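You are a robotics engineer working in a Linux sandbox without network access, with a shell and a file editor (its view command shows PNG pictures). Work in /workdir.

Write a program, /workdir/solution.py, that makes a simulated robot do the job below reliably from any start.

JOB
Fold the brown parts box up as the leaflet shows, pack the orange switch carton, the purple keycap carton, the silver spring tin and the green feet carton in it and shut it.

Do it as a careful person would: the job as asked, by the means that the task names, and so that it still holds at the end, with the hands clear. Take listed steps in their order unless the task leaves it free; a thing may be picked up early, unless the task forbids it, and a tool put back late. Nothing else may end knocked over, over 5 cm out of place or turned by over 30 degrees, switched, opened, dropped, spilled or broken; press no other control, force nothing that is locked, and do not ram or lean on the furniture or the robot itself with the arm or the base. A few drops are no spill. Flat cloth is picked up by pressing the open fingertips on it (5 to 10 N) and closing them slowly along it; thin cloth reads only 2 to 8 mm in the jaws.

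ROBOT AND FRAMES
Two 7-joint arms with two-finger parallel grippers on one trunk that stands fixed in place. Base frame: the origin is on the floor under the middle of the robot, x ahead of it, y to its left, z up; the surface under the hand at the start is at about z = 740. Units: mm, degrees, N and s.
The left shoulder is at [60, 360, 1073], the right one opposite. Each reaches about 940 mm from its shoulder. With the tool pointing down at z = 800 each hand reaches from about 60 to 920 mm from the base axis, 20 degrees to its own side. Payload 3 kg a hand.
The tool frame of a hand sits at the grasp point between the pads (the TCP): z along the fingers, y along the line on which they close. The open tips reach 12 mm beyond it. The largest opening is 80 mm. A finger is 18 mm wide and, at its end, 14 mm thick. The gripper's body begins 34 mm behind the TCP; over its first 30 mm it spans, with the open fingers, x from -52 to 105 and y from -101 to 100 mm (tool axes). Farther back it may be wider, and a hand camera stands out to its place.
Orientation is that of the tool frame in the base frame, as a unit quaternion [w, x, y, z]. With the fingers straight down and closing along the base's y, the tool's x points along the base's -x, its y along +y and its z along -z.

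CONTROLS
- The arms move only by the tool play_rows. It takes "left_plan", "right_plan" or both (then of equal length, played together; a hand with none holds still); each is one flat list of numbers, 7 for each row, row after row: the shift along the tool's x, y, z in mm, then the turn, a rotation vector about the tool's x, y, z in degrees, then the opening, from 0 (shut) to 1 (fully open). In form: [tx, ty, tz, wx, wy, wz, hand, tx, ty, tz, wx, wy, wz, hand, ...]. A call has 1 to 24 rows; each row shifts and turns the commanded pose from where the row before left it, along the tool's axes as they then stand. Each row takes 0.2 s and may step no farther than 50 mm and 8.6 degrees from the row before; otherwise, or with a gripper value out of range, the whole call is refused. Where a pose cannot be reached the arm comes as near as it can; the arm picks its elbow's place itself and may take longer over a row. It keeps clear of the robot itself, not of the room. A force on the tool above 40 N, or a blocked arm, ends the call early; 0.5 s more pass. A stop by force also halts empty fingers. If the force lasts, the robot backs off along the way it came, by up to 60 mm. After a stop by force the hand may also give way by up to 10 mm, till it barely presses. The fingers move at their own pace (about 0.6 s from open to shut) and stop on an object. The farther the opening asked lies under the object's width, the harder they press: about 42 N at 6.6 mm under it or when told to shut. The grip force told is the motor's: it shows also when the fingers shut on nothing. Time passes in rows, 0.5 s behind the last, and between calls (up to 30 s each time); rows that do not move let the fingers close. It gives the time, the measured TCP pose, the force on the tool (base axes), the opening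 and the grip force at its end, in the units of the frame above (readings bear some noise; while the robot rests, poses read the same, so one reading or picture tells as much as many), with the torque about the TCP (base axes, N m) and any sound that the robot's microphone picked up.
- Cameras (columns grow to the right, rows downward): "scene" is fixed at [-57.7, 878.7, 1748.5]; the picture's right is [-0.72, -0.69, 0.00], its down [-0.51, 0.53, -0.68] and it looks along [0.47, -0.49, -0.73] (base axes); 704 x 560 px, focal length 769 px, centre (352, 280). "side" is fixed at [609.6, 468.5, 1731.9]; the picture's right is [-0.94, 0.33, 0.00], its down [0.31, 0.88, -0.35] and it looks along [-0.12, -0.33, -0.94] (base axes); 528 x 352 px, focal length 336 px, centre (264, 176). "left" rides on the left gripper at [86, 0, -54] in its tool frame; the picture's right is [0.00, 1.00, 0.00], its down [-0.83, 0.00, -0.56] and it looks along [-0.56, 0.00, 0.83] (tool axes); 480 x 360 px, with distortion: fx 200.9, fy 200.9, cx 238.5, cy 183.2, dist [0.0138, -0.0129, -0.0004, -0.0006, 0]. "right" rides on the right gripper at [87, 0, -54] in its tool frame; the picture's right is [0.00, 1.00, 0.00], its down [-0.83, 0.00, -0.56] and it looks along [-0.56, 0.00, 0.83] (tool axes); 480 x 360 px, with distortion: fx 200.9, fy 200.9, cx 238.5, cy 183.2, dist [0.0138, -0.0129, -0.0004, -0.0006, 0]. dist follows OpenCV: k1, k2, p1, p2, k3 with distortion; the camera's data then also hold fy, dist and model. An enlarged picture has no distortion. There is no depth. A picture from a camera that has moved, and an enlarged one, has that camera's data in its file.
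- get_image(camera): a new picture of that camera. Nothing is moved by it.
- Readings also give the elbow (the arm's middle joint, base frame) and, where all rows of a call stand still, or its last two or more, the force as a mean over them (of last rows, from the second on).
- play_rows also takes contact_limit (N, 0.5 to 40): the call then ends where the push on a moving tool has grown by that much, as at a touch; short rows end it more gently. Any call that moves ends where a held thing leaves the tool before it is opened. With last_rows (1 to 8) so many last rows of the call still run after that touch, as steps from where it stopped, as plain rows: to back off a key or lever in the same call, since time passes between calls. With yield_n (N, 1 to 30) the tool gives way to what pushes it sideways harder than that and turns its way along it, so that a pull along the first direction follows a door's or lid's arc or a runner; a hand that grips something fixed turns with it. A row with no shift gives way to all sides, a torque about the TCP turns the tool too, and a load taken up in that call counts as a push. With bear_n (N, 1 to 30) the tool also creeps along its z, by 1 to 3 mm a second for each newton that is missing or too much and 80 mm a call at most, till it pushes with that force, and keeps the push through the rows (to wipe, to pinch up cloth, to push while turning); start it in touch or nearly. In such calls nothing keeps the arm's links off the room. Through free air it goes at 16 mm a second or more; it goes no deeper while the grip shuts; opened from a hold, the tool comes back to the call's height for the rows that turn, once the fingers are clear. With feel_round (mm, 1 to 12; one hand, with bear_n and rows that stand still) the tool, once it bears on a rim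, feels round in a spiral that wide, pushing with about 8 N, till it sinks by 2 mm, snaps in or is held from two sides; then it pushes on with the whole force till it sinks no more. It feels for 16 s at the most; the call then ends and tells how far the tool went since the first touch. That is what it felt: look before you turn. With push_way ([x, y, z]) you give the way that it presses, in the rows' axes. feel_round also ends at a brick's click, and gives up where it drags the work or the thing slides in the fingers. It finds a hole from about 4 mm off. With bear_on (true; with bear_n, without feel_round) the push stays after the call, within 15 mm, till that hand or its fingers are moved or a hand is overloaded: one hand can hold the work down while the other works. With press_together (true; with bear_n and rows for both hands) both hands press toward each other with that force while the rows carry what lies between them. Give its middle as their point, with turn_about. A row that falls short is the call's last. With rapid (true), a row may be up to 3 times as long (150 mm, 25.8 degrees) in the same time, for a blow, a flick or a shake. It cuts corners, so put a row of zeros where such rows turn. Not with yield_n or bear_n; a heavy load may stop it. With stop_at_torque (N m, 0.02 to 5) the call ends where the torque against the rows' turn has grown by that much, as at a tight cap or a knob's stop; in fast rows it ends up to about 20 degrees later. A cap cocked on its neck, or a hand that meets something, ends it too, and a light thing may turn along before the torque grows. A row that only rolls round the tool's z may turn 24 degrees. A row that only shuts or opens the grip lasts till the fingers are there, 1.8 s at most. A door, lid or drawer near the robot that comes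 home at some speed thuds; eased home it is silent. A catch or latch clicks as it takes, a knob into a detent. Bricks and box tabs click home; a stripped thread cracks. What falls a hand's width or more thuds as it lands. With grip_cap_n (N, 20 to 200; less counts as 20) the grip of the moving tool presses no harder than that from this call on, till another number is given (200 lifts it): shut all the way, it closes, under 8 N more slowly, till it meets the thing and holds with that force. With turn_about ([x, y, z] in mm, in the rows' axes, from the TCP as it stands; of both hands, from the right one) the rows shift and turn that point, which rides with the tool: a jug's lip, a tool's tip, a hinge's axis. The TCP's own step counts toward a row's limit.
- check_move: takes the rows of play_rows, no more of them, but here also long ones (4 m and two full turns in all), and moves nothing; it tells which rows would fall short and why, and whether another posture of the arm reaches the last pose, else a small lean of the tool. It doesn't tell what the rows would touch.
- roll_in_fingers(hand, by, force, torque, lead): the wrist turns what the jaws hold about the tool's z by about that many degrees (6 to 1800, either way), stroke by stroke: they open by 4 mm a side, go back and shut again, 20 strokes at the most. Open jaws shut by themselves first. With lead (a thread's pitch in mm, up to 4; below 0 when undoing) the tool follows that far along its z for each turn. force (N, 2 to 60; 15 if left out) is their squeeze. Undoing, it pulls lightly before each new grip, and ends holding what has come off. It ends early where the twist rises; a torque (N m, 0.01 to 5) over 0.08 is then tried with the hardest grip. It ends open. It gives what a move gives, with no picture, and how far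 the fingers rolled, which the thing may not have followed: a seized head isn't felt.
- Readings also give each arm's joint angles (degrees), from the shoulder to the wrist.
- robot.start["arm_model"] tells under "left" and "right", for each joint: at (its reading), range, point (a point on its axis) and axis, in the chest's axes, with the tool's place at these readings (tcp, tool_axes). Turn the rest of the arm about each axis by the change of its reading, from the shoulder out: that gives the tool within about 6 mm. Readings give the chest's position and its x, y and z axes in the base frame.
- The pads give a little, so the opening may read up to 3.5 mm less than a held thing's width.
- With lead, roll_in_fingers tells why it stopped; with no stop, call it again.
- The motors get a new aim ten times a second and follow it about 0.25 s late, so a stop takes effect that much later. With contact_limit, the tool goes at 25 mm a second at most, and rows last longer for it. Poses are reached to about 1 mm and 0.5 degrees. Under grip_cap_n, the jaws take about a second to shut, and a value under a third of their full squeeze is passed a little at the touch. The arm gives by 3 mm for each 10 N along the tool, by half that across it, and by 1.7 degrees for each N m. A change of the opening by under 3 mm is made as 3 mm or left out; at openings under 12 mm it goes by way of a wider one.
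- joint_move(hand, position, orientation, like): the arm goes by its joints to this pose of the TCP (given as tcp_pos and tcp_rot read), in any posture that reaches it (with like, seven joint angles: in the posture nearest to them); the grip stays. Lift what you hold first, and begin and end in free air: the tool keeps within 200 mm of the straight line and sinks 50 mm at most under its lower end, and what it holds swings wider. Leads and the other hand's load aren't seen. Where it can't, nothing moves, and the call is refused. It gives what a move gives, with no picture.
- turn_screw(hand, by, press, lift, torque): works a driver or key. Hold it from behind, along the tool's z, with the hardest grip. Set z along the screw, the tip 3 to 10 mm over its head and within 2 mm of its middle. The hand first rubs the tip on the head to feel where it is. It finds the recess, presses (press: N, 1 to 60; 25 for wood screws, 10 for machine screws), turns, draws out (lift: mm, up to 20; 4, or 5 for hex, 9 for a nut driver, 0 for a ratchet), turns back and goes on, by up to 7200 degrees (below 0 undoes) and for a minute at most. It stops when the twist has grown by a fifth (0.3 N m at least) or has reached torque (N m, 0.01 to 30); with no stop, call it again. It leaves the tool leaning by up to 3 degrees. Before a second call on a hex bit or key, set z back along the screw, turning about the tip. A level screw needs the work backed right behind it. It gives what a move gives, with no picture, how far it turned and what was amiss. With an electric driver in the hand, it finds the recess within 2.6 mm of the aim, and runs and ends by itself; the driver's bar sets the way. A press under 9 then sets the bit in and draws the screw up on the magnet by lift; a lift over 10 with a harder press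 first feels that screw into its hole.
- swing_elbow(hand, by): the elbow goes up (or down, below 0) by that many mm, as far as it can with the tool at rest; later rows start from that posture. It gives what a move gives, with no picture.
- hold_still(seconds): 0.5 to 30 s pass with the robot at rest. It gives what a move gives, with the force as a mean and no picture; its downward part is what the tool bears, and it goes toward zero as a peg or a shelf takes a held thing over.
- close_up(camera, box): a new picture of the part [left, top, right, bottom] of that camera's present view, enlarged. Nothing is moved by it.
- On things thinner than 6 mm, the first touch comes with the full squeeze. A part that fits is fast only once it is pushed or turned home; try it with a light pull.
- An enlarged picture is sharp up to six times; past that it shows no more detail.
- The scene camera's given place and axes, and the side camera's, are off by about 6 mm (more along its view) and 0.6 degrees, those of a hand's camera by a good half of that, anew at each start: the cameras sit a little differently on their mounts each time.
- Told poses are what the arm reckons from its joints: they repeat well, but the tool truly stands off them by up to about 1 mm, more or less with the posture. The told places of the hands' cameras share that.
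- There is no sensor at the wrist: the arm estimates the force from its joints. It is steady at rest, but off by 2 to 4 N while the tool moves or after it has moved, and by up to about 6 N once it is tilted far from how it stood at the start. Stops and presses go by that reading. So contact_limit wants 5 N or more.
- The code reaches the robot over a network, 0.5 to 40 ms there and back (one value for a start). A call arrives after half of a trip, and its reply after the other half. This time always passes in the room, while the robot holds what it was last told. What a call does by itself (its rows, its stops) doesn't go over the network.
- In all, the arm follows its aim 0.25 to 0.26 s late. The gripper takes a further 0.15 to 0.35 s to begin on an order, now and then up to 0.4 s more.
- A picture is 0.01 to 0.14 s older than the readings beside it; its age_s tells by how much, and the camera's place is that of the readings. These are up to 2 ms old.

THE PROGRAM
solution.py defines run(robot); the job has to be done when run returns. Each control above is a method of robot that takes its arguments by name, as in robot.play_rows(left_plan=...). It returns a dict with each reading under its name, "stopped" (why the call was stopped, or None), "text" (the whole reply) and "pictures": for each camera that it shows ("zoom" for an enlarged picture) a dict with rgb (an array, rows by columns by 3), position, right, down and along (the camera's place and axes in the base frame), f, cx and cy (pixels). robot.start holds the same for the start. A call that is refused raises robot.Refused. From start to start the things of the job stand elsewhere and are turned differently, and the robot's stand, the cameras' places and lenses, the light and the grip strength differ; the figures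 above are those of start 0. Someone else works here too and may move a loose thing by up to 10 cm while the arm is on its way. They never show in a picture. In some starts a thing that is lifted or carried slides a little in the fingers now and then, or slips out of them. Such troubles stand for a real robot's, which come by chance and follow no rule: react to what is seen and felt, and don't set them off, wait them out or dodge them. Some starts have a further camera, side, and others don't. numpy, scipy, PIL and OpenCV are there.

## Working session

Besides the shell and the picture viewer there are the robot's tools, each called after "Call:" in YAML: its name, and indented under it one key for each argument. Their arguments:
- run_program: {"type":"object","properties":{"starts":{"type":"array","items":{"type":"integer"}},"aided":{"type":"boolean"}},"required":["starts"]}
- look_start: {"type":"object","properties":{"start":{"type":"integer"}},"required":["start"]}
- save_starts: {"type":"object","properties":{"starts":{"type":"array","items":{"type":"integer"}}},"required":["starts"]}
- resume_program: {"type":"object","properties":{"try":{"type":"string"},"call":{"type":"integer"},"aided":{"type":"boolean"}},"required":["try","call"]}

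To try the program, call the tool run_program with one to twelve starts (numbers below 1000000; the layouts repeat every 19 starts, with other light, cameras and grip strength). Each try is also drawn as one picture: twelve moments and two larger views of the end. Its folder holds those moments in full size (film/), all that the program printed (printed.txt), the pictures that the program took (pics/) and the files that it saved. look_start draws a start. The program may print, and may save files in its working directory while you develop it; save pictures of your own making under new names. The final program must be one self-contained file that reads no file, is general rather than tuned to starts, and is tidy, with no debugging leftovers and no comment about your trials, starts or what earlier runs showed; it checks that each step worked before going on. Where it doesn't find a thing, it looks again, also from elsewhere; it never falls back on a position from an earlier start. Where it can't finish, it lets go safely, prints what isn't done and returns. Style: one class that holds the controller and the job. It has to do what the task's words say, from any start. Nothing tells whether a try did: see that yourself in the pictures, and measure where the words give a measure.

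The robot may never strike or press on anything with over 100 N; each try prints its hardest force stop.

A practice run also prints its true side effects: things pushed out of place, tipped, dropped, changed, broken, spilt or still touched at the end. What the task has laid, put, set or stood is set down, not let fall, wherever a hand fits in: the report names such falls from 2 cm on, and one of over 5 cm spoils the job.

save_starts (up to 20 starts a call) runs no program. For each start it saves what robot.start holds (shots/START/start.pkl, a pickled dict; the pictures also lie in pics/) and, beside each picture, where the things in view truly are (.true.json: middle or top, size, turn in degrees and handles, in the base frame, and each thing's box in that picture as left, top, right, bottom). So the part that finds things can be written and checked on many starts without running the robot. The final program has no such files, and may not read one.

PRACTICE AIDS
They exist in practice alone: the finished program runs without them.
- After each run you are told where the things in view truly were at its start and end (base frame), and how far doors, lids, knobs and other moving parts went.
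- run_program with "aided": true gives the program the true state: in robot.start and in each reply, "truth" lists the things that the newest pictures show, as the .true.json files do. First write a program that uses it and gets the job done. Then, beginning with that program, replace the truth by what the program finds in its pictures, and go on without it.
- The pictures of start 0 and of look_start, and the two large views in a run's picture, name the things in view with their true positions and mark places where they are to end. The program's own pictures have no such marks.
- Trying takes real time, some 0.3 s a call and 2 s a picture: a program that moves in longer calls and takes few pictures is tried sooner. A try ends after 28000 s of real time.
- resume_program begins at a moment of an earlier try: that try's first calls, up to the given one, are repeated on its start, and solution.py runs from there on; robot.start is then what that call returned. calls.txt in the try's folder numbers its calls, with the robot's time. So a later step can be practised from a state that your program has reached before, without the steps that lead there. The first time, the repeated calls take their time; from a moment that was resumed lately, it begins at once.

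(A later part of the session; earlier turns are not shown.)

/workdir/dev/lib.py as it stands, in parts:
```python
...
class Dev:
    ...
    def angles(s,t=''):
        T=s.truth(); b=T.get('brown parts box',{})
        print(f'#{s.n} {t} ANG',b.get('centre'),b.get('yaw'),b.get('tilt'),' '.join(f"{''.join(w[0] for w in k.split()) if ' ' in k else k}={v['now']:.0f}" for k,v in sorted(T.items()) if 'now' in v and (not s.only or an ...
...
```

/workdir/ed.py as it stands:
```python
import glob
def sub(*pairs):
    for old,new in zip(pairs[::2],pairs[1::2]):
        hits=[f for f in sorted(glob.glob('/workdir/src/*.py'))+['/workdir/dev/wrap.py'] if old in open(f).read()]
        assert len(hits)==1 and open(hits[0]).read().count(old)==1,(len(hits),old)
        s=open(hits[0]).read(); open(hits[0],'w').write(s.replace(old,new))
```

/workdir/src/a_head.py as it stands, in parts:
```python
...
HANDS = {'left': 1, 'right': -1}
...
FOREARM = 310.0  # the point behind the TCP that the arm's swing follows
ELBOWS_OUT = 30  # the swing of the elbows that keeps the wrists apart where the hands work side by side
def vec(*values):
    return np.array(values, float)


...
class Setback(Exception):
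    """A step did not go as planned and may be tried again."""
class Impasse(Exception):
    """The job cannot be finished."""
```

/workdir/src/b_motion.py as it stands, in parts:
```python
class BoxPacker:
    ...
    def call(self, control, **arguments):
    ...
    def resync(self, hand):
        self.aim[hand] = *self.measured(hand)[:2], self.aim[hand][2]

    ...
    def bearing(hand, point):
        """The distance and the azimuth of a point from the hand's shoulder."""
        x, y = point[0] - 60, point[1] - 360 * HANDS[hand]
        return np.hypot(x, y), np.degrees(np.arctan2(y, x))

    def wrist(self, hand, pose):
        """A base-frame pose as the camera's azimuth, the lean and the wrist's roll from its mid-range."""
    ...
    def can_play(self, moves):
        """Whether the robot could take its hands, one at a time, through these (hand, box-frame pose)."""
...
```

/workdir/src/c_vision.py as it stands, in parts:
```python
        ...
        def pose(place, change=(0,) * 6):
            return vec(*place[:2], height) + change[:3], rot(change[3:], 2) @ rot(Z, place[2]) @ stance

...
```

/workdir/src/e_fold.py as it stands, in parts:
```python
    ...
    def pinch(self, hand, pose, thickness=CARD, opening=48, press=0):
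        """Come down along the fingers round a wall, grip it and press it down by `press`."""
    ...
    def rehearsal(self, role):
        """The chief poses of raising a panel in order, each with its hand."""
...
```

```bash
cd /workdir; cat src/d_watch.py src/g_shut.py; cat dev/wrap.py; cat m.sh r.sh
```

```text
    # ---------------------------------------------------------------- keeping track of the box

    def lookout(self, hand, middle=None, camera=90, toward=90, lean=15, offset=(0, 190)):
        """A pose high on the hand's own side from which its camera sees the box; given for the left hand."""
        side = HANDS[hand]
        x, y = np.clip(self.at((0, 45, 0))[:2] if middle is None else middle, (420, 60), (620, 330))
        return vec(x + offset[0], y + side * offset[1], TABLE + 230), tool(side * camera, side * toward, lean), OPEN

    def look(self, **how):
        self.travel({hand: self.lookout(hand, **how) for hand in HANDS}, 130)
        return [self.photograph(hand) for hand in HANDS]

    def aside(self, hand):
        return self.lookout(hand, (450, 220), offset=(0, 370))

    def stand_aside(self, hand):
        self.travel({hand: self.aside(hand)}, 130)

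    def survey(self):
        """Look for the flat blank from one place after another."""
        for middle in ((520, 200), (520, 200), (460, 60), (600, 330), (600, 60), (460, 330)):
            try:
                return self.measure_blank(middle)
            except Setback as why:
                print(f'looking for the blank: {why}')
                self.regroup()
        raise Impasse('the flat blank was not found')

    def measure_blank(self, middle):
        """Find the blank, and from it the errors of the cameras' mounts and the free part of the table."""
        self.mount = {hand: np.zeros(6) for hand in HANDS}
        self.box = self.search_box(self.look(middle=middle))
        self.settle_arms()
        views = (self.look() + self.look(camera=180, toward=60, lean=25, offset=(-30, 140))
                 + self.look(camera=0, toward=130, lean=30, offset=(20, 140)))
        values, tally = self.fit(views, lambda values: self.panels(values, self.angle),
                                 [*self.box, *np.zeros(12)], [20, 20, 5, *[4, 4, 4, 0.5, 0.5, 0.5] * 2],
                                 reaches=(14, 9, 6, 4, 3, 3), mounts=True)
        if (tally[:, 0] <= 0.6 * tally[:, 1] + 20).any():
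            raise Setback('its outline was not made out')
        self.box = values[:3]
        self.measure_table(views)
        self.travel({hand: self.lookout(hand) for hand in HANDS}, 130)
        self.settle_arms()

    def map_table(self, views):
        """The axes of a grid on the table, and which of its cells beside the box are seen, are taken, are blue."""
        xs, ys = np.arange(150, 1000, 5), np.arange(-400, 520, 5)
        spots = block(xs, ys, [TABLE]).reshape(len(xs), len(ys), 3)
        known, taken, blue = np.zeros((3, *spots.shape[:2]), bool)
        for view in views:
            rgb = self.sample(view, view['rgb'], spots) / self.white[view['hand']]
            warmth = (rgb[..., 0] - rgb[..., 2]) / (rgb.sum(-1) + 0.05)
            own = cv2.dilate(self.silhouette(view, self.panels(self.box, self.angle)), np.ones((9, 9), np.uint8))
            seen = self.visible(view, spots) & (self.sample(view, own, spots) == 0)
            known |= seen
            taken |= seen & ((np.abs(warmth) > 0.08) | (rgb.max(-1) < 0.35))
            blue |= seen & (warmth < -0.15) & (rgb[..., 2] > 0.2)
        return xs, ys, known, binary_opening(taken, np.ones((3, 3))), binary_opening(blue, np.ones((3, 3)))

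    def measure_table(self, views):
        """Where the table's front edge is, and how near the leaflet and the tray come."""
        xs, ys, _, taken, blue = self.map_table(views)
        across = (taken & ~blue)[:, (ys > 40) & (ys < 400)].T
        self.edge = np.percentile([xs[row & (xs < 480)].max(initial=150) for row in across], 75)
        self.leaflet = np.percentile([xs[row & (xs > self.edge + 400)].min(initial=1000) for row in across], 15) - 25
        i, j = np.nonzero(blue & (xs[:, None] > self.edge) & (xs[:, None] < self.leaflet) & (ys < 200))
        tray = np.column_stack([xs[i], ys[j]])
        self.tray = tray[:, 1].max(initial=-100)
        self.tray_middle = np.median(tray, 0) if len(tray) else vec(520, -170)

    def free_spot(self, views, near, on_tray):
        """A spot with bare table or tray all round it, handy for the right arm and not far from `near`."""
        xs, ys, known, taken, blue = self.map_table(views)
        x, y = np.meshgrid(xs, ys, indexing='ij')
        room = 5 * distance_transform_edt((blue if on_tray else known & ~taken) & (x > self.edge) & (x < self.leaflet))
        handy = (self.bearing('right', (x, y))[0] > 440) & (x < 700) & (y > -300) & (y < self.box[1])
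        best = np.argmax(40 * handy + np.minimum(room, 90) - 0.05 * np.hypot(x - near[0], y - near[1]))
        return vec(x.flat[best], y.flat[best], TABLE)

    def read_box(self, views, unsure):
        """Fit the box with the `unsure` angles as expected and as searched for.

        Gives the better fit: its merit, which is over 0 if it can be trusted, the box's place and its angles.
        """
        self.box = self.fit_box(views, (15, 15, 6), (16, 10, 6, 3))[0]
        expected = dict(self.angle)
        fits = [(*self.fit_box(views, reaches=(5, 3, 3)), expected, -20)]
        for name in unsure:
            self.angle[name] = min(range(0, 121, 5), key=lambda a: self.mismatch(views, {name: a})
                                   + abs(a - expected[name]))
        fits.append((*self.fit_box(views, reaches=(12, 7, 4, 3)), self.angle, 0))
        box, refined, (found, sought), angle, _ = max(fits, key=lambda fit: 2 * fit[2][0] - fit[2][1] + fit[4])
        return found - 0.7 * sought - 40, box, {**angle, **refined}

    def inspect(self, before):
        """Look at the box from both sides and update its place and its angles, which were `before` till a step."""
        loose = [name for name in CREASES if name not in self.locked]
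        worked = {name: before[name] for name in loose if self.angle[name] != before[name]}
        aimed, undone = dict(self.angle), {**self.angle, **worked}
        guesses = (aimed, worked), (aimed, worked), (undone, worked), (aimed, loose)
        for middle in (None, None, (520, 200), (460, 60), (600, 330), None):
            try:
                views, fits = self.look(middle=middle), []
                for angle, unsure in guesses:
                    self.angle = dict(angle)
                    if fits:
                        self.box = self.search_box(views)
                    fits.append(self.read_box(views, unsure))
                    merit, self.box, self.angle = max(fits, key=lambda fit: fit[0])
                    if merit > 0:
                        return self.settle_arms()
            except Setback as why:
                print(f'looking at the box: {why}')
                self.regroup()
        raise Impasse('the box was lost from sight')

    def approach(self, hand, pose, height=88):
        """Go over a box-frame pose and, before a step first touches the box, make sure that it has not moved."""
        self.hover(hand, pose, height)
        if self.untouched:
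            box, _, (found, sought) = self.fit_box([self.photograph(which) for which in HANDS], (2, 2, 0.7))
            if found < 0.4 * sought or np.linalg.norm(box - self.box) > 4.5:
                raise Setback('the box has moved')
            self.untouched = False

    def achieve(self, what, done, work, tries=4):
        """Repeat a step until the box is seen to be as `done` asks. The step notes the angles that it aims for."""
        for _ in range(tries):
            if done():
                return
            before, self.untouched = dict(self.angle), True
            try:
                work()
            except Setback as why:
                print(f'{what}: {why}')
                self.let_go()
            self.inspect(before)
        if not done():
            raise Impasse(f'could not {what}')

    def let_go(self):
        """Open the fingers where they are and lift both hands clear, the left one first."""
        for hand in HANDS:
            wide = min(OPEN, self.width(hand) + 14) if self.locked else OPEN
            for by, opening in ((0, wide), (15, None), (70, None)):
                try:
                    if self.aim[hand][0][2] < TABLE + 225 or not by:
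                        self.nudge(hand, by * Z, opening, step=10)
                except Setback as why:
                    print(f'while letting go: {why}')
            self.resync(hand)

    # ---------------------------------------------------------------- shutting

    def behind_lid(self, back, lid, along=55, lean=55, depth=3, opening=OPEN):
        """The pose in which the fingertips push on the outside of the lid, so far along it."""
        R, normal = tool(270, 90, lean), vec(0, *circle(back + lid - 90))
        clear = CARD / 2 - depth + max(0, 17.5 * R[:, 0] @ normal)
        return tip(self.on_lid(back, lid, along) - 22 * X + clear * normal, R, opening, x=8.75)

    def before_flap(self, lid, flap, off=1.5):
        """The pose in which the edge of a pad touches the outside of the flap, with the back wall up."""
        angle = 89.5 + lid + flap
        y, z = self.on_lid(89.5, lid)[1:] + 33 * circle(angle) + off * circle(angle - 90)
        return self.flap_finger(y, max(z, 62))

    @staticmethod
    def flap_finger(y, z):
        return pad((52, y, z), tool(0, 270, 30), 56, 270)

    def raise_lid(self):
        """Hold the front wall down and push back wall and lid over from behind, till the flap hangs over the box."""
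        def on_wall(z, y=-61):
            return tip((97, y, z), tool(270, 270, 45), OPEN, x=8.75)

        def check_hold():
            if self.lag('right')[2] < 1.5:
                raise Setback('the finger is off the front wall')

        stations = np.array([(0, 0, 92, 45), (30, 10, 92, 50), (55, 14, 92, 55), (78, 16, 80, 55),
                             (88, 24, 62, 55), (89, 40, 55, 55), (89, 52, 55, 55)])
        back, lid = self.angle['back wall'], self.angle['lid']
        way = [[np.interp(total, stations[:, :2].sum(1), column) for column in stations.T]
               for total in np.arange(141, min(back + lid, 135), -5)[::-1]]
        entry = self.behind_lid(back, lid, *way[0][2:], depth=-8, opening=32)
        entry = shifted(entry, Z * max(0, 24 - entry[0][2]))
        self.approach('right', on_wall(62), 130)
        self.move('right', [on_wall(62), on_wall(54)], 20)
        self.move('right', [on_wall(44.5)], 1.5)
        check_hold()
        self.hover('left', shifted(entry, 80 * Y), 200)
        self.angle.update({'back wall': 89.5, 'lid': 90, 'lid flap': 90})
        self.move('left', [shifted(entry, 80 * Y)])
        self.move('left', [entry], 10)
        self.move('left', [self.behind_lid(*station, depth=2, opening=32) for station in way], 12)
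        check_hold()
        self.move('right', [on_wall(56), on_wall(58, -105), on_wall(100, -140)], 10)

    def shut(self):
        """Bring the lid down while a finger steers the flap in behind the front wall."""
        self.bring(self.across)
        self.raise_lid()
        self.move('right', [self.flap_finger(-150, 140)])
        self.move('left', [self.behind_lid(89.5, lid) for lid in (56, 60)], 6)
        self.move('right', [self.before_flap(61.5, 60, off) for off in (25, 6)], 15)
        self.move('right', [self.before_flap(61.5, flap) for flap in range(60, 121, 5)], 4)
        way = np.linspace(0, 1, 7)[1:]
        self.play({'right': [self.to_base(self.before_flap(61.5 + 9 * t, 120 - 3 * t)) for t in way],
                   'left': [self.to_base(self.behind_lid(89.5, 60 + 9 * t)) for t in way]}, 6)
        self.move('left', [self.behind_lid(89.5, lid, lean=lean) for lid, lean in ((72, 53), (74, 51))], 4)
        self.move('right', [self.flap_finger(*spot) for spot in ((-48, 62), (-62, 68), (-90, 110), (-160, 140))], 8)
        for lid, lean in ((80, 42), (84, 38), (88, 35), (90, 35)):
            self.move('left', [self.behind_lid(89.5, lid, lean=lean)], 4)
            if self.lag('left')[2] > 9:
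                raise Setback('the flap did not go in')
        self.wait(8)
        self.nudge('left', 20 * Z, step=2)
        self.rise('left', 130)

    # ---------------------------------------------------------------- the job

    def is_shut(self):
        return self.angle['back wall'] > 80 and self.angle['back wall'] + self.angle['lid'] > 174

    def steps(self):
        def checked(what, done, work, tries):
            return what, lambda: self.achieve(what, done, work, tries)

        return [('find the blank', self.survey), ('fold the walls', self.fold_walls),
                ('fold the lid', self.fold_lid),
                *(checked(f'pack the {name}', partial(self.is_packed, name), partial(self.pack, name), 10)
                  for name in PARTS),
                checked('shut the lid', self.is_shut, self.shut, 5)]

    def do_job(self):
        steps = self.steps()
        for k, (_, step) in enumerate(steps):
            try:
                step()
            except (Setback, Impasse, ValueError, cv2.error) as why:
                self.let_go()
                print(f'Stopped: {why}. Not done: {", ".join(what for what, _ in steps[k:])}.')
                return
        print('The box is folded, packed and shut.')


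def run(robot):
    BoxPacker(robot).do_job()


# ---- development wrapper
import builtins, pickle, sys, traceback
np.set_printoptions(precision=1, suppress=True, linewidth=200)
LOG = open('log.txt', 'w'); TRACE = open('trace.pkl', 'wb')
def print(*a): builtins.print(f'#{D.n if D else 0}', *a, file=LOG, flush=True)
D = None
def short(n): return ''.join(w[0] for w in n.split()) if ' ' in n else n
class Dev(BoxPacker):
    keys = (); n = 0; k = 0; carrying = None; step = ''
    def pick(s, name):
        s.carrying = None; r = super().pick(name); s.carrying = name; return r
    def achieve(s, what, *a, **k):
        s.step = what; super().achieve(what, *a, **k)
    def call(s, control, **a):
        s.n += 1; r = super().call(control, **a)
        if r.get('heard'): print('HEARD', r['heard'])
        odd = [k for k in r if k not in s.robot.start and k not in ('heard', 'truth', 'stopped') and k not in s.keys and control != 'check_move']
        odd = [k for k in odd if 'joints allow' not in k and 'stopped in' not in k and 'mean' not in k and k != 'taken']
        if odd: s.keys = (*s.keys, *odd); print('KEY', [(k, str(r[k])[:150]) for k in odd])
        f = sys._getframe(1); who = []
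        while f: who.append(f.f_code.co_name); f = f.f_back
        pickle.dump(dict(n=s.n, control=control, args=a, who=[w for w in who if w not in ('call', 'play', 'move', 'nudge', 'travel')][:3], aim=dict(s.aim), box=s.box,
                         reply={k: v for k, v in r.items() if k not in ('pictures', 'truth', 'text')}, text=r['text'][:1500] if control != 'get_image' else ''), TRACE); TRACE.flush()
        if control == 'get_image':
            for t in r.get('truth', []):
                name = t['name'].replace('brown parts box ', ''); old = s.T.get(name)
                if old and 'now' not in t and 'brown' not in t['name'] and np.linalg.norm(vec(*t['centre']) - old['centre']) > 12 and (t['name'] != s.carrying or t.get('tilt', 0) % 180 > 3) and t['name'] not in s.packed: print('MOVED', name[:6], vec(*old['centre']), vec(*t['centre']), t.get('yaw'), t.get('tilt'))
                s.T[name] = t
        return r
    def true_box(s):
        b = s.T.get('brown parts box')
        if not b: return vec(0, 0, 0), {}
        return vec(*b['centre'][:2], b['yaw']), {n: s.T[n]['now'] for n in CREASES if n in s.T}
    def photograph(s, hand):
        v = super().photograph(hand); s.k += 1; s.last_k = s.k
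        keep = {k: (v[k].round().astype('u1') if k == 'rgb' else v[k]) for k in ('hand', 'K', 'eye', 'axes', 'rgb', 'hidden')}
        pickle.dump((keep, s.T, s.state()), open(f'v{s.k:03d}.pkl', 'wb'))
        return v
    def state(s): return {k: v for k, v in vars(s).items() if k not in ('robot', 'readings', 'T', 'tried')}
    def report(s, t):
        b, a = s.true_box(); e = s.box - b; e[2] = wrap(e[2])
        ch = [f"{short(n)}={a[n]:.0f}" + (f"/{s.angle[n]:.0f}" if abs(a[n] - s.angle[n]) > 5 else '') for n in a if abs(a[n] - s.shown.get(n, 0)) > 6 or abs(a[n] - s.angle[n]) > 10]
        s.shown = {**s.shown, **a}
        odd = np.abs(e).max() > 3 or s.tal[0] < .8 * s.tal[1]
        if odd or ch or not s.step.startswith('pack'): print(f"v{s.k} {short(s.step or t)} {s.box.round().astype(int).tolist()}".replace(', ', ','), f'ERR {e} {s.tal}' if odd else '', *ch)
    def fit_box(s, *a, **k):
        r = super().fit_box(*a, **k); s.tal = r[2]; s.fitted = r[0]; return r
    def survey(s):
        super().survey(); s.report('survey'); pickle.dump({k: getattr(s, k) for k in KEEP}, open(f's{s.n}.pkl', 'wb')); print('table', s.edge, s.leaflet, s.tray, s.tray_middle)
    def inspect(s, *a):
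        super().inspect(*a); s.report('insp')
        pickle.dump({k: getattr(s, k) for k in KEEP}, open(f's{s.n}.pkl', 'wb'))
    def approach(s, hand, *a, **k):
        u = s.untouched; s.fitted = s.box
        try: super().approach(hand, *a, **k)
        finally:
            d = s.fitted - s.box if u else 0
            if u and (s.tal[0] < .6 * s.tal[1] or np.linalg.norm(d) > 2.7): print('  appr', hand[0], f'v{s.k}', d, s.tal)
    def pinch(s, hand, *a, **k):
        try: super().pinch(hand, *a, **k)
        finally:
            if VERB: print('  pinch', hand[0], s.width(hand), s.lag(hand))
    def lift_edge(s, r):
        print('  lift', r.worker[0], short(r.name), *r[2:]) if len(s.tried) < 2 or [t.name for t in s.tried].count(r.name) > 1 or r.worker not in r.name else 0; super().lift_edge(r)
    def play(s, ways, *a, **k):
        super().play(ways, *a, **k)
        for h in ways:
            if VERB > 1:
                T = {x['name'].replace('brown parts box ', ''): x for c in CAMS for x in s.robot.get_image(camera=c).get('truth', [])}
                b = T.get('brown parts box')
                print(h[0], s.to_box(s.aim[h])[0] + TIP * s.to_box(s.aim[h])[1][:, 2], 'lag', s.lag(h), s.width(h), *[f"{short(n)}={T[n]['now']:.1f}" for n in WATCH if n in T], tabpos(T), *([vec(*b['centre'], b['yaw'], b['tilt']).astype(int)] if b and BOX else []))
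            p, R, _ = s.measured(h); e = np.linalg.norm(rotvec(R.T @ s.aim[h][1])); d = p - s.aim[h][0]
            if e > 2.5 or np.linalg.norm(d[:2]) > 7 or not -5 < d[2] < 14: print('  OFF', h[0], sys._getframe(2).f_code.co_name, d, f'{e:.1f}')
KEEP = ('box', 'angle', 'mount', 'white', 'edge', 'leaflet', 'tray', 'tray_middle', 'packed', 'locked', 'aim')
def tabpos(T):
    if not all(n in T and n in WATCH for n in ('front wall', 'wall top', 'inner wall')): return ''
    a = np.cumsum([T[n]['now'] for n in ('front wall', 'wall top', 'inner wall')])
    return 'tab %.2f %.2f' % tuple(vec(-61.5, 1.5) + sum(l * circle(180 - x) for l, x in zip((49.3, 6.7, 48.3), a)))
BOX = 0; VERB = 0; CAMS = (); WATCH = ()
def verb(watch=(), cams=('right',)): globals().update(VERB=2, WATCH=watch, CAMS=cams if watch else ())
def start(robot, state=None):
    global D
    D = Dev(robot); D.T = {}; D.shown = {}; D.tal = (1, 1)
    if state: vars(D).update(pickle.loads(__import__('base64').b64decode(state))); D.tried = []
    return D
def peek(d, t=''):
    r = d.robot.get_image(camera='scene'); T = {x['name'].replace('brown parts box ', ''): x for x in r.get('truth', [])}
    b = T.get('brown parts box', {})
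    print('PEEK', t, b.get('centre'), b.get('yaw'), b.get('tilt'), *[f"{short(n)}={T[n]['now']:.0f}" for n in ('back wall', 'lid', 'lid flap', 'left lid wing', 'right lid wing') if n in T])

def true_part(s, name):
    t = s.T.get(name)
    return vec(*t['centre'][:2], t['yaw'] + (0 if name[0] == 'o' else 90), t['foot_top_z'][0]), t.get('tilt')
def fit_part(s, views, name, place):
    r = BoxPacker.fit_part(s, views, name, place)
    if name in s.T and not getattr(s, 'quiet', 0):
        t, tilt = true_part(s, name); e = (vec(*place) if r is None else r) - t; e[2] = wrap(2 * e[2]) / 2 * (name[0] != 's')
        if r is None or np.abs(e).max() > 2.5 or tilt % 180: print(f'  part {name[:3]} v{s.k}', 'NONE' if r is None else '', e, f'tilt {tilt}' if tilt else '')
    return r
Dev.fit_part = fit_part

def named(letter): return next(n for n in PARTS if n[0] == letter)
def drop(d, letter, where, height, lean=0, toward=0, shots=(), turn=None):
    """pick a part and let it fall at where(part's place)"""
    name = named(letter); d.untouched = False; d.stand_aside('left'); g = d.pick(name); d.carrying = None
    xy = np.asarray(where(g[0][:2]), float)[:2]; az = d.wrist('right', g)[0]
    if lean > 55:
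        d.nudge('right', opening=d.width('right') + 12); d.play({'right': [(g[0] + 2 * Z, tool(az, az, 20), d.aim['right'][2])]}); d.nudge('right', opening=0)
    az = az if turn is None else turn; pose = vec(*xy, TABLE + height), tool(az, az + toward, lean), 0
    d.travel({'right': pose}, 110); d.play({'right': [pose]}, 20); d.nudge('right', opening=OPEN); d.nudge('right', -50 * pose[1][:, 2]); d.rise('right', 150)
    for c in shots:
        d.travel({'right': (vec(xy[0] + 20, xy[1] - 15, TABLE + 210) + 70 * heading(c), tool(c), OPEN)}, 130); d.photograph('right')
    if not shots: d.photograph('right')
    t = d.T[name]; print('DROP', letter, f'v{d.k}', t['centre'], t['yaw'], t['tilt'])
def at_part(d, letter, off): return lambda p: vec(*d.T[named(letter)]['centre'][:2]) + off
S4 = (360, 270, 180, 90)
def search_upset(s, views, name, near):
    r = BoxPacker.search_upset(s, views, name, near); t = s.T[name]
    print(f'  upset {name[:3]} v{s.k}', *([r[0] - t['centre'], 'tilt %.0f/%d' % (np.degrees(np.arccos(abs(r[1][2, 2]))), t['tilt'])] if r else ['NONE']))
    return r
def best_grip(s, name, *a):
    s.quiet = True; g = BoxPacker.best_grip(s, name, *a); s.quiet = False; print('  grip', round(s.wrist('right', g)[0]), g[2], 'z', round(g[0][2] - 752)); return g
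def search_part(s, views, name, near):
    q = getattr(s, 'quiet', 0); s.quiet = True; r = BoxPacker.search_part(s, views, name, near); s.quiet = q
    if not q and name in s.T:
        t, tilt = true_part(s, name)
        if r is None or tilt % 180 or np.abs((r - t)[[0, 1, 3]]).max() > 3: print(f'  flat {name[:3]} v{s.k}', 'NONE' if r is None else (r - t)[[0, 1, 3]], f'tilt {tilt}')
    return r
Dev.search_upset = search_upset; Dev.best_grip = best_grip; Dev.search_part = search_part
def packed(d, letter):
    name = named(letter); d.packed.discard(name); d.seen[name] = d.measured('right')[0]; d.missed = []
    try: d.achieve('pack ' + letter, lambda: d.is_packed(name), partial(d.pack, name), 6)
    except Impasse as e: print('IMPASSE', e)
    t = d.T[name]; print('END', letter, d.to_box((vec(*t['centre']), np.eye(3), 0))[0], t['tilt'])
#!/bin/bash
# m.sh "python body of run()"  -> dev build
cat src/*.py dev/wrap.py > solution.py; printf 'def run(robot):\n    %s\n' "$1" >> solution.py; python3 -m py_compile solution.py
#!/bin/bash
# r.sh run call|vN "body" -> dev build resuming with saved state (body is indented here)
cat src/*.py dev/wrap.py > solution.py; printf 'STATE = "%s"\ndef run(robot):\n    d=start(robot, STATE)\n%s\n' "$(python3 st.py $1 $2)" "$(echo "$3" | sed 's/^/    /')" >> solution.py; python3 -m py_compile solution.py
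```

```bash
cd /workdir; cat tmp/j2.py; cat tmp/arms4.py; python3 tmp/j2.py 126_start5002 2>&1 | cut -c1-220 | head -40; ls runs/126_start3017 | head -50 | tr '\n' ' '; cat st.py
```

```text
import sys; sys.path.insert(0,'tmp')
from arms4 import *
"""per step (between inspections): min gap, range of q3,q5,q6,q7 for both arms"""
for p in sys.argv[1:]:
  for d in sorted(glob.glob(f'runs/{p}*')):
    print(d); seg=[]
    def flush():
        if not seg: return
        names=[w for c in seg for w in c['who']]; key=next((k for k in ('lift_edge','crease','fold_ears','rock','lock_front_wall','crease_flap','seat_tabs','raise_lid','slide','pick') if k in names),None)
        if key and key not in ('slide','pick','seat_tabs'):
            g=min((gap(true_s('left',c['reply']),true_s('right',c['reply']))[0],c['n']) for c in seg)
            s=f"  {key[:9]:9} gap {g[0]:3.0f} #{g[1]}"
            for h in ('left','right'):
                Q=np.array([c['reply'][h+'_joint angles'] for c in seg]); s+=f' {h[0].upper()}'+''.join(f" q{j+1} {Q[:,j].min():.0f}..{Q[:,j].max():.0f}" for j in (1,2,4,5,6))
            print(s)
        seg.clear()
    for c in trace(d[5:]):
        if c['who'][0]=='look': flush()
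        elif 'left_elbow' in c['reply'] and c['control']=='play_rows': seg.append(c)
    flush()
import sys; sys.path.insert(0,'tmp')
from arms import *
from scipy.spatial.transform import Rotation
def spheres(W,a6,up,F,z):
    c=[(W+30*a6,60),(W+82*a6,50),(W+220*up,60),(W+180*up+52*a6,40),(W+140*up+80*a6,27),(W+100*up+87*a6,27),(W+55*up+95*a6,27),
       (F-35*z,47),(F+15*z,47),(W-15*a6,45),(F+70*z,45)]
    return np.array([p for p,_ in c]),np.array([r for _,r in c])
def true_s(h,r):
    P,A=fk(h,r[h+'_joint angles']); z=-A[6]; k=-1 if h=='left' else 1
    return spheres(P[4],k*A[5],-A[4] if (P[3]-P[4])@A[4]<0 else A[4],P[7]-207*z,z)
def pred_s(h,r):
    w,*xyz=r[h+'_tcp_rot']; R=Rotation.from_quat([*xyz,w]).as_matrix(); p=np.array(r[h+'_tcp_pos']); z=R[:,2]
    F=p-207*z; sh=np.array([60,360*(1 if h=='left' else -1),1073]); u=sh-F; u-=z*(u@z); u/=np.linalg.norm(u); k=-1 if h=='left' else 1
    W=F+88*u; a=k*np.cross(u,z)*-1; up=(u-z)/2**.5
    return spheres(W,a,up,F,z)
def gap(a,b):
    D=np.linalg.norm(a[0][:,None]-b[0],axis=2)-a[1][:,None]-b[1]; return D.min(),np.unravel_index(D.argmin(),D.shape)
if __name__=='__main__':
  for d in sorted(sum((glob.glob(f'runs/{p}*') for p in sys.argv[1:]),[])):
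    if not os.path.exists(d+'/trace.pkl'): continue
    out=[]
    for c in trace(d[5:]):
        r=c['reply']
        if 'left_elbow' not in r or c['control']=='get_image': continue
        L,R=true_s('left',r),true_s('right',r); g,w=gap(L,R)
        out.append((g,c['n'],c['who'][0],w,gap(L,pred_s('right',r))[0],gap(pred_s('left',r),pred_s('right',r))[0]))
    out.sort(); seen=[]; s=''
    for o in out:
        if all(abs(o[1]-n)>25 for n in seen):
            seen.append(o[1]); s+=f' | {o[0]:.0f} #{o[1]} {o[2][:4]} {o[3][0]}-{o[3][1]} p{o[4]:.0f},{o[5]:.0f}'
        if len(seen)==4: break
    if out and out[0][0]<100: print(d[5:].replace('start',''),int(d.split('start')[1])%19,s)
runs/126_start5002
  lift_edge gap  86 #35 L q2 10..41 q3 20..62 q5 -51..8 q6 9..51 q7 -105..69 R q2 -15..70 q3 4..43 q5 -12..37 q6 31..47 q7 -92..-34
  lift_edge gap  58 #98 L q2 -4..35 q3 16..34 q5 1..16 q6 15..56 q7 -135..-86 R q2 28..54 q3 11..39 q5 -26..-6 q6 24..45 q7 -55..48
  fold_ears gap  48 #138 L q2 11..37 q3 -7..39 q5 -11..21 q6 11..50 q7 -176..-9 R q2 40..47 q3 13..15 q5 1..2 q6 27..31 q7 34..35
  fold_ears gap  50 #185 L q2 20..28 q3 18..19 q5 14..15 q6 19..26 q7 -11..-10 R q2 29..60 q3 6..43 q5 -42..1 q6 32..50 q7 -112..33
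  rock      gap 156 #197 L q2 10..10 q3 14..14 q5 16..16 q6 51..51 q7 -108..-108 R q2 45..57 q3 -36..-1 q5 6..21 q6 2..82 q7 27..55
  lock_fron gap 105 #224 L q2 10..40 q3 2..15 q5 4..16 q6 51..72 q7 -108..4 R q2 24..50 q3 -21..11 q5 -38..13 q6 14..45 q7 -67..7
  rock      gap 116 #274 L q2 -70..0 q3 14..132 q5 20..74 q6 32..96 q7 -110..71 R q2 -11..-11 q3 0..0 q5 23..23 q6 37..37 q7 -82..-82
  crease_fl gap 135 #292 L q2 -4..34 q3 1..42 q5 -53..18 q6 23..81 q7 -136..25 R q2 14..42 q3 5..9 q5 -9..17 q6 35..40 q7 -106..-68
  lift_edge gap  37 #339 L q2 -5..42 q3 -24..8 q5 17..28 q6 29..47 q7 -108..-6 R q2 -16..66 q3 26..47 q5 -18..39 q6 36..45 q7 -94..-46
  lift_edge gap  15 #400 L q2 -4..40 q3 -31..-5 q5 13..39 q6 29..55 q7 -132..-103 R q2 14..67 q3 12..49 q5 -27..3 q6 36..51 q7 -58..42
  raise_lid gap 130 #574 L q2 0..50 q3 -13..-1 q5 20..57 q6 47..94 q7 -110..42 R q2 19..49 q3 16..41 q5 29..107 q6 -0..6 q7 -160..-122
calls.txt film film.png log.txt pics printed.txt s107.pkl s18.pkl s43.pkl s90.pkl solution.py trace.pkl v001.pkl v002.pkl v003.pkl v004.pkl v005.pkl v006.pkl v007.pkl v008.pkl v009.pkl v010.pkl v011.pkl v012.pkl v013.pkl v014.pkl v015.pkl v016.pkl v017.pkl v018.pkl v019.pkl v020.pkl import sys,glob,pickle,base64,os
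d=sorted(glob.glob(f'runs/{sys.argv[1]}*'))[0]; a=sys.argv[2]
if a[0]=='v':
    k=int(a[1:]); st=pickle.load(open(f'{d}/v{k+1:03d}.pkl','rb'))[2]; st['aim']=pickle.load(open(f'{d}/v{k:03d}.pkl','rb'))[2]['aim']
    st={k:st[k] for k in ('box','angle','mount','white','edge','leaflet','tray','tray_middle','packed','locked','aim')}
else:
    n=max(int(os.path.basename(f)[1:-4]) for f in glob.glob(f'{d}/s[0-9]*.pkl') if int(os.path.basename(f)[1:-4])<=int(a))
    st=pickle.load(open(f'{d}/s{n}.pkl','rb'))
    if n!=int(a):
        from tr import trace
        c=[c for c in trace(sys.argv[1]) if c['n']==int(a)][0]; st.update(aim=c['aim'],box=c['box'])
print(base64.b64encode(pickle.dumps(st)).decode())
```

```bash
cd /workdir; cat > tmp/e1.py <<'EOF'
from ed import sub
sub('''    def settle(self, hand, pose, out=0):
        """Take the arm by its joints to a base-frame pose in free air, with the elbow up and swung `out`."""
        point, R, _ = pose
        side = HANDS[hand]
        swing = -side * self.bearing(hand, point - FOREARM * R[:, 2])[1]
        roll = side * self.wrist(hand, pose)[2] - 45
        *xyz, w = Rotation.from_matrix(R).as_quat().tolist()
        reply = self.call('joint_move', hand=hand, position=point.tolist(), orientation=[w, *xyz],
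                          like=[float(swing - out / 2), 10, out, 115, -out, 60, float(roll + 0.8 * out)])
        self.aim[hand] = point, R, self.aim[hand][2]
        if reply['stopped']:
            self.resync(hand)
            raise Setback(reply['stopped'])

    def settle_arms(self, out=0):
        for hand in HANDS:
            self.settle(hand, self.aim[hand], out)
''','''    def take_posture(self, hand, pose, joints):
        """Take the arm to a base-frame pose in free air, in the posture nearest to these joint angles."""
        point, R, _ = pose
        *xyz, w = Rotation.from_matrix(R).as_quat().tolist()
        reply = self.call('joint_move', hand=hand, position=point.tolist(), orientation=[w, *xyz], like=joints.tolist())
        self.aim[hand] = point, R, self.aim[hand][2]
        if reply['stopped']:
            self.resync(hand)
            raise Setback(reply['stopped'])

    def settle(self, hand, pose):
        """Take the arm to a base-frame pose in its plain posture, with the elbow up."""
        side = HANDS[hand]
        swing = -side * self.bearing(hand, pose[0] - FOREARM * pose[1][:, 2])[1]
        self.take_posture(hand, pose, vec(swing, 10, 0, 115, 0, 60, side * self.wrist(hand, pose)[2] - 45))

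    def settle_arms(self):
        for hand in HANDS:
            self.settle(hand, self.aim[hand])

    def spread_elbows(self, swing):
        """Swing both elbows out, which keeps the wrists apart where the hands work side by side."""
        for hand in HANDS:
            joints = vec(*self.readings[f'{hand}_joint angles'])
            self.take_posture(hand, self.aim[hand], joints + (swing - joints[2]) * vec(-1, 0, 1, 0, 0, 0, 0))
''')
sub('''ELBOWS_OUT = 30  # the swing of the elbows that keeps the wrists apart where the hands work side by side
''','')
sub('''        self.settle_arms(ELBOWS_OUT)
        role = next((role for role in self.roles(names) if self.can_play(self.rehearsal(role))), None)
        if role is None:
            raise Impasse(f'the arms cannot get at the {" or the ".join(names)}')
        self.tried.append(role)
''','''        role = self.choose_role(names)
        self.tried.append(role)
''')
sub('''    def roles(self, names):
''','''    def choose_role(self, names):
        """The best way to raise one of these panels that the arms can take; it leaves them in the posture for it."""
        for swing in (30, 0):
            self.spread_elbows(swing)
            for role in self.roles(names):
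                if self.can_play(self.rehearsal(role)):
                    return role
        raise Impasse(f'the arms cannot get at the {" or the ".join(names)}')

    def roles(self, names):
''')
sub('''        self.settle_arms(ELBOWS_OUT)
        self.pinch(holder''','''        self.spread_elbows(30)
        self.pinch(holder''')
EOF
PYTHONPATH=$PYTHONPATH:. python3 tmp/e1.py; grep -n "ELBOWS\|settle" src/*.py; ./m.sh "start(robot).do_job()"
```

```text
src/b_motion.py:170:    def settle(self, hand, pose):
src/b_motion.py:176:    def settle_arms(self):
src/b_motion.py:178:            self.settle(hand, self.aim[hand])
src/d_watch.py:34:        self.settle_arms()
src/d_watch.py:45:        self.settle_arms()
src/d_watch.py:113:                        return self.settle_arms()
src/e_fold.py:7:                self.settle(hand, self.aside(hand))
```

Call:
run_program:
  starts: [3017,5002,5006]
  aided: true

```text
start 3017: the program ran to its end; ended at 864 s after 517 calls; force stops 0; side effects: none; picture: runs/127_start3017/film.png
truly, at the start (base frame, mm): brown parts box middle [456.0, 42.0, 741.0], turned -15.0 degrees; orange switch carton middle [457.0, -306.0, 754.0], turned 79.0 degrees; brown parts box inside top [457.0, 44.0, 743.0], turned -15.0 degrees; purple keycap carton middle [553.0, -231.0, 753.0], turned 72.0 degrees; silver spring tin middle [529.0, -328.0, 753.0], turned 76.0 degrees; green feet carton middle [480.0, -208.0, 753.0], turned 82.0 degrees; blue order tray middle [504.0, -271.0, 746.0], turned 76.0 degrees; brown parts box left side middle [339.0, 74.0, 741.0], turned to 0.0 degrees (shut 90.0, open 0.0); brown parts box front wall middle [433.0, -41.0, 741.0], turned to -0.0 degrees (shut 90.0, open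 0.0); teal t-shirt middle [479.0, -636.0, 786.0], its own corners (two of the hem, then the upper outer ends) [[578.0, -679.0, 742.0], [545.0, -660.0, 741.0], [576.0, -596.0, 770.0], [575.0, -610.0, 744.0]], the middle of its top edge [420.0, -615.0, 819.0], 12% lying open; brown parts box left front ear middle [316.0, -10.0, 741.0], turned to -0.0 degrees (shut 90.0, open 0.0); brown parts box wall top middle [426.0, -68.0, 741.0], turned to -0.0 degrees (shut 90.0, open 0.0); brown parts box back wall middle [479.0, 125.0, 741.0], turned to -0.0 degrees (shut 90.0, open 0.0); brown parts box inner wall middle [419.0, -94.0, 741.0], turned to -0.0 degrees (shut 90.0, open 0.0); brown parts box left back ear middle [362.0, 157.0, 741.0], turned to 0.0 degrees (shut 90.0, open 0.0); brown parts box right side middle [573.0, 10.0, 741.0], turned to 0.0 degrees (shut 90.0, open 0.0)
truly, at the end (base frame, mm): brown parts box middle [455.0, 181.0, 741.0], turned -90.0 degrees; orange switch carton middle [457.0, -306.0, 754.0], turned 79.0 degrees; brown parts box inside top [457.0, 181.0, 743.0], turned -90.0 degrees; purple keycap carton middle [553.0, -231.0, 753.0], turned 72.0 degrees; silver spring tin middle [529.0, -328.0, 753.0], turned 76.0 degrees; green feet carton middle [480.0, -208.0, 753.0], turned 82.0 degrees; brown parts box left side middle [455.0, 278.0, 766.0], turned to 88.8 degrees (shut 90.0, open 0.0); brown parts box right side middle [455.0, 84.0, 766.0], turned to 88.6 degrees (shut 90.0, open 0.0); brown parts box left lid wing middle [613.0, 272.0, 794.0], turned to 93.7 degrees (shut 90.0, open 0.0); brown parts box left back ear middle [516.0, 251.0, 767.0], turned to 85.3 degrees (shut 90.0, open 0.0); brown parts box right back ear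 middle [515.0, 112.0, 767.0], turned to 84.9 degrees (shut 90.0, open 0.0); brown parts box right lid wing middle [619.0, 71.0, 777.0], turned to 0.4 degrees (shut 90.0, open 0.0); brown parts box left front ear middle [397.0, 249.0, 767.0], turned to 89.6 degrees (shut 90.0, open 0.0); brown parts box right front ear middle [396.0, 114.0, 767.0], turned to 89.6 degrees (shut 90.0, open 0.0); brown parts box wall top middle [396.0, 182.0, 791.0], turned to 74.5 degrees (shut 90.0, open 0.0); brown parts box back wall middle [540.0, 181.0, 750.0], turned to 19.2 degrees (shut 90.0, open 0.0)
truly, parts that move: brown parts box left side turns from 90 (shut) to 0 (open) degrees: 0 at the start, 0 to 140.3 on the way, 88.8 at the end; brown parts box front wall turns from 90 (shut) to 0 (open) degrees: -0 at the start, -0 to 91.1 on the way, 89.6 at the end; brown parts box left front ear turns from 90 (shut) to 0 (open) degrees: -0 at the start, -11.9 to 144.3 on the way, 89.6 at the end; brown parts box wall top turns from 90 (shut) to 0 (open) degrees: -0 at the start, -0 to 88.2 on the way, 74.5 at the end; brown parts box back wall turns from 90 (shut) to 0 (open) degrees: -0 at the start, -1 to 90.7 on the way, 19.2 at the end; brown parts box inner wall turns from 90 (shut) to 0 (open) degrees: -0 at the start, -0 to 107.9 on the way, 104.3 at the end; brown parts box left back ear turns from 90 (shut) to 0 (open) degrees: 0 at the start, -11.9 to 145.7 on the way, 85.3 at the end; brown parts box right side turns from 90 (shut) to 0 (open) degrees: 0 at the start, 0 to 139.3 on the way, 88.6 at the end

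start 5002: the program ran to its end; ended at 988 s after 590 calls; force stops 0; side effects: none; picture: runs/127_start5002/film.png
truly, at the start (base frame, mm): brown parts box middle [642.0, 201.0, 741.0], turned -47.0 degrees; orange switch carton middle [608.0, -155.0, 754.0], turned -15.0 degrees; brown parts box inside top [643.0, 203.0, 743.0], turned -47.0 degrees; purple keycap carton middle [675.0, -257.0, 753.0], turned -22.0 degrees; silver spring tin middle [580.0, -226.0, 753.0], turned -18.0 degrees; green feet carton middle [703.0, -186.0, 753.0], turned -12.0 degrees; blue order tray middle [639.0, -205.0, 746.0], turned -18.0 degrees; brown parts box front wall middle [578.0, 143.0, 741.0], turned to -0.0 degrees (shut 90.0, open 0.0); brown parts box wall top middle [558.0, 124.0, 741.0], turned to -0.0 degrees (shut 90.0, open 0.0); brown parts box back wall middle [705.0, 260.0, 741.0], turned to -0.0 degrees (shut 90.0, open 0.0); brown parts box inner wall middle [538.0, 105.0, 741.0], turned to -0.0 degrees (shut 90.0, open 0.0); brown parts box right side middle [724.0, 113.0, 741.0], turned to 0.0 degrees (shut 90.0, open 0.0); brown parts box left side middle [559.0, 290.0, 741.0], turned to 0.0 degrees (shut 90.0, open 0.0); brown parts box right front ear middle [660.0, 53.0, 741.0], turned to -0.0 degrees (shut 90.0, open 0.0); brown parts box left front ear middle [495.0, 231.0, 741.0], turned to -0.0 degrees (shut 90.0, open 0.0); brown parts box right back ear middle [787.0, 171.0, 741.0], turned to 0.0 degrees (shut 90.0, open 0.0)
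truly, at the end (base frame, mm): brown parts box middle [537.0, 145.0, 741.0], turned -24.0 degrees; orange switch carton middle [548.0, 170.0, 753.0], turned 156.0 degrees; purple keycap carton middle [528.0, 127.0, 752.0], turned -23.0 degrees; silver spring tin middle [595.0, 119.0, 752.0], turned -15.0 degrees; green feet carton middle [480.0, 172.0, 752.0], turned -113.0 degrees; brown parts box wall top middle [513.0, 91.0, 791.0], turned to 87.0 degrees (shut 90.0, open 0.0); brown parts box right front ear middle [575.0, 64.0, 766.0], turned to 89.6 degrees (shut 90.0, open 0.0); brown parts box front wall middle [512.0, 88.0, 766.0], turned to 89.4 degrees (shut 90.0, open 0.0); brown parts box inner wall middle [515.0, 95.0, 767.0], turned to 92.1 degrees (shut 90.0, open 0.0); brown parts box lid flap middle [516.0, 99.0, 768.0], turned to 85.9 degrees (shut 90.0, open 0.0); brown parts box lid middle [540.0, 151.0, 789.0], turned to 93.8 degrees (shut 90.0, open 0.0); brown parts box right lid wing middle [622.0, 112.0, 771.0], turned to 91.5 degrees (shut 90.0, open 0.0); brown parts box right side middle [625.0, 105.0, 766.0], turned to 89.6 degrees (shut 90.0, open 0.0); brown parts box left front ear middle [452.0, 119.0, 766.0], turned to 89.6 degrees (shut 90.0, open 0.0); brown parts box left back ear middle [497.0, 226.0, 766.0], turned to 89.4 degrees (shut 90.0, open 0.0); brown parts box right back ear middle [624.0, 170.0, 766.0], turned to 89.4 degrees (shut 90.0, open 0.0)
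truly, parts that move: brown parts box front wall turns from 90 (shut) to 0 (open) degrees: -0 at the start, -0 to 91.1 on the way, 89.4 at the end; brown parts box wall top turns from 90 (shut) to 0 (open) degrees: -0 at the start, -0 to 90.9 on the way, 87 at the end; brown parts box back wall turns from 90 (shut) to 0 (open) degrees: -0 at the start, -1.1 to 90.5 on the way, 87.5 at the end; brown parts box inner wall turns from 90 (shut) to 0 (open) degrees: -0 at the start, -0 to 108.5 on the way, 92.1 at the end; brown parts box right side turns from 90 (shut) to 0 (open) degrees: 0 at the start, 0 to 139.1 on the way, 89.6 at the end; brown parts box left side turns from 90 (shut) to 0 (open) degrees: 0 at the start, 0 to 138.4 on the way, 89.6 at the end; brown parts box right front ear turns from 90 (shut) to 0 (open) degrees: -0 at the start, -9.5 to 144.7 on the way, 89.6 at the end; brown parts box left front ear turns from 90 (shut) to 0 (open) degrees: -0 at the start, -8 to 145.7 on the way, 89.6 at the end

start 5006: the program ran to its end; ended at 988 s after 610 calls; force stops 0; side effects: none; picture: runs/127_start5006/film.png
truly, at the start (base frame, mm): brown parts box middle [470.0, 262.0, 741.0], turned -133.0 degrees; orange switch carton middle [456.0, -127.0, 754.0], turned -45.0 degrees; brown parts box inside top [471.0, 260.0, 743.0], turned -133.0 degrees; purple keycap carton middle [464.0, -248.0, 753.0], turned -52.0 degrees; silver spring tin middle [397.0, -174.0, 753.0], turned -48.0 degrees; green feet carton middle [523.0, -201.0, 753.0], turned -42.0 degrees; blue order tray middle [458.0, -186.0, 746.0], turned -48.0 degrees; brown parts box back wall middle [533.0, 202.0, 741.0], turned to -0.0 degrees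 (shut 90.0, open 0.0); brown parts box left back ear middle [615.0, 291.0, 741.0], turned to 0.0 degrees (shut 90.0, open 0.0); brown parts box left side middle [553.0, 350.0, 741.0], turned to 0.0 degrees (shut 90.0, open 0.0); brown parts box lid middle [591.0, 147.0, 741.0], turned to -0.0 degrees (shut 90.0, open 0.0); brown parts box left lid wing middle [669.0, 225.0, 741.0], turned to 0.0 degrees (shut 90.0, open 0.0); brown parts box front wall middle [407.0, 321.0, 741.0], turned to -0.0 degrees (shut 90.0, open 0.0); brown parts box left front ear middle [489.0, 410.0, 741.0], turned to -0.0 degrees (shut 90.0, open 0.0); brown parts box right back ear middle [449.0, 115.0, 741.0], turned to 0.0 degrees (shut 90.0, open 0.0); brown parts box lid flap middle [647.0, 94.0, 741.0], turned to 0.0 degrees (shut 90.0, open 0.0)
truly, at the end (base frame, mm): brown parts box middle [498.0, 148.0, 741.0], turned -23.0 degrees; orange switch carton middle [510.0, 173.0, 753.0], turned 157.0 degrees; brown parts box inside top [499.0, 150.0, 743.0], turned -23.0 degrees; purple keycap carton middle [491.0, 129.0, 752.0], turned -24.0 degrees; green feet carton middle [440.0, 174.0, 752.0], turned -113.0 degrees; brown parts box wall top middle [475.0, 94.0, 791.0], turned to 88.9 degrees (shut 90.0, open 0.0); brown parts box right front ear middle [537.0, 68.0, 766.0], turned to 89.6 degrees (shut 90.0, open 0.0); brown parts box front wall middle [474.0, 91.0, 766.0], turned to 89.4 degrees (shut 90.0, open 0.0); brown parts box inner wall middle [477.0, 98.0, 767.0], turned to 90.3 degrees (shut 90.0, open 0.0); brown parts box lid flap middle [479.0, 102.0, 764.0], turned to 84.3 degrees (shut 90.0, open 0.0); brown parts box lid middle [501.0, 154.0, 787.0], turned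 to 95.4 degrees (shut 90.0, open 0.0); brown parts box right lid wing middle [585.0, 116.0, 769.0], turned to 90.7 degrees (shut 90.0, open 0.0); brown parts box right side middle [587.0, 110.0, 766.0], turned to 89.8 degrees (shut 90.0, open 0.0); brown parts box left front ear middle [413.0, 121.0, 766.0], turned to 89.6 degrees (shut 90.0, open 0.0); brown parts box left back ear middle [458.0, 229.0, 766.0], turned to 89.5 degrees (shut 90.0, open 0.0); brown parts box back wall middle [523.0, 205.0, 766.0], turned to 87.6 degrees (shut 90.0, open 0.0)
truly, parts that move: brown parts box back wall turns from 90 (shut) to 0 (open) degrees: -0 at the start, -1.1 to 91.1 on the way, 87.6 at the end; brown parts box left back ear turns from 90 (shut) to 0 (open) degrees: 0 at the start, -11.8 to 144.6 on the way, 89.5 at the end; brown parts box left side turns from 90 (shut) to 0 (open) degrees: 0 at the start, 0 to 140.2 on the way, 89.8 at the end; brown parts box lid turns from 90 (shut) to 0 (open) degrees: -0 at the start, -0.6 to 95.4 on the way, 95.4 at the end; brown parts box left lid wing turns from 90 (shut) to 0 (open) degrees: 0 at the start, 0 to 154.1 on the way, 90.1 at the end; brown parts box front wall turns from 90 (shut) to 0 (open) degrees: -0 at the start, -0 to 91.1 on the way, 89.4 at the end; brown parts box left front ear turns from 90 (shut) to 0 (open) degrees: -0 at the start, -11.8 to 144.9 on the way, 89.6 at the end; brown parts box right back ear turns from 90 (shut) to 0 (open) degrees: 0 at the start, -9.6 to 145.9 on the way, 89.5 at the end
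```

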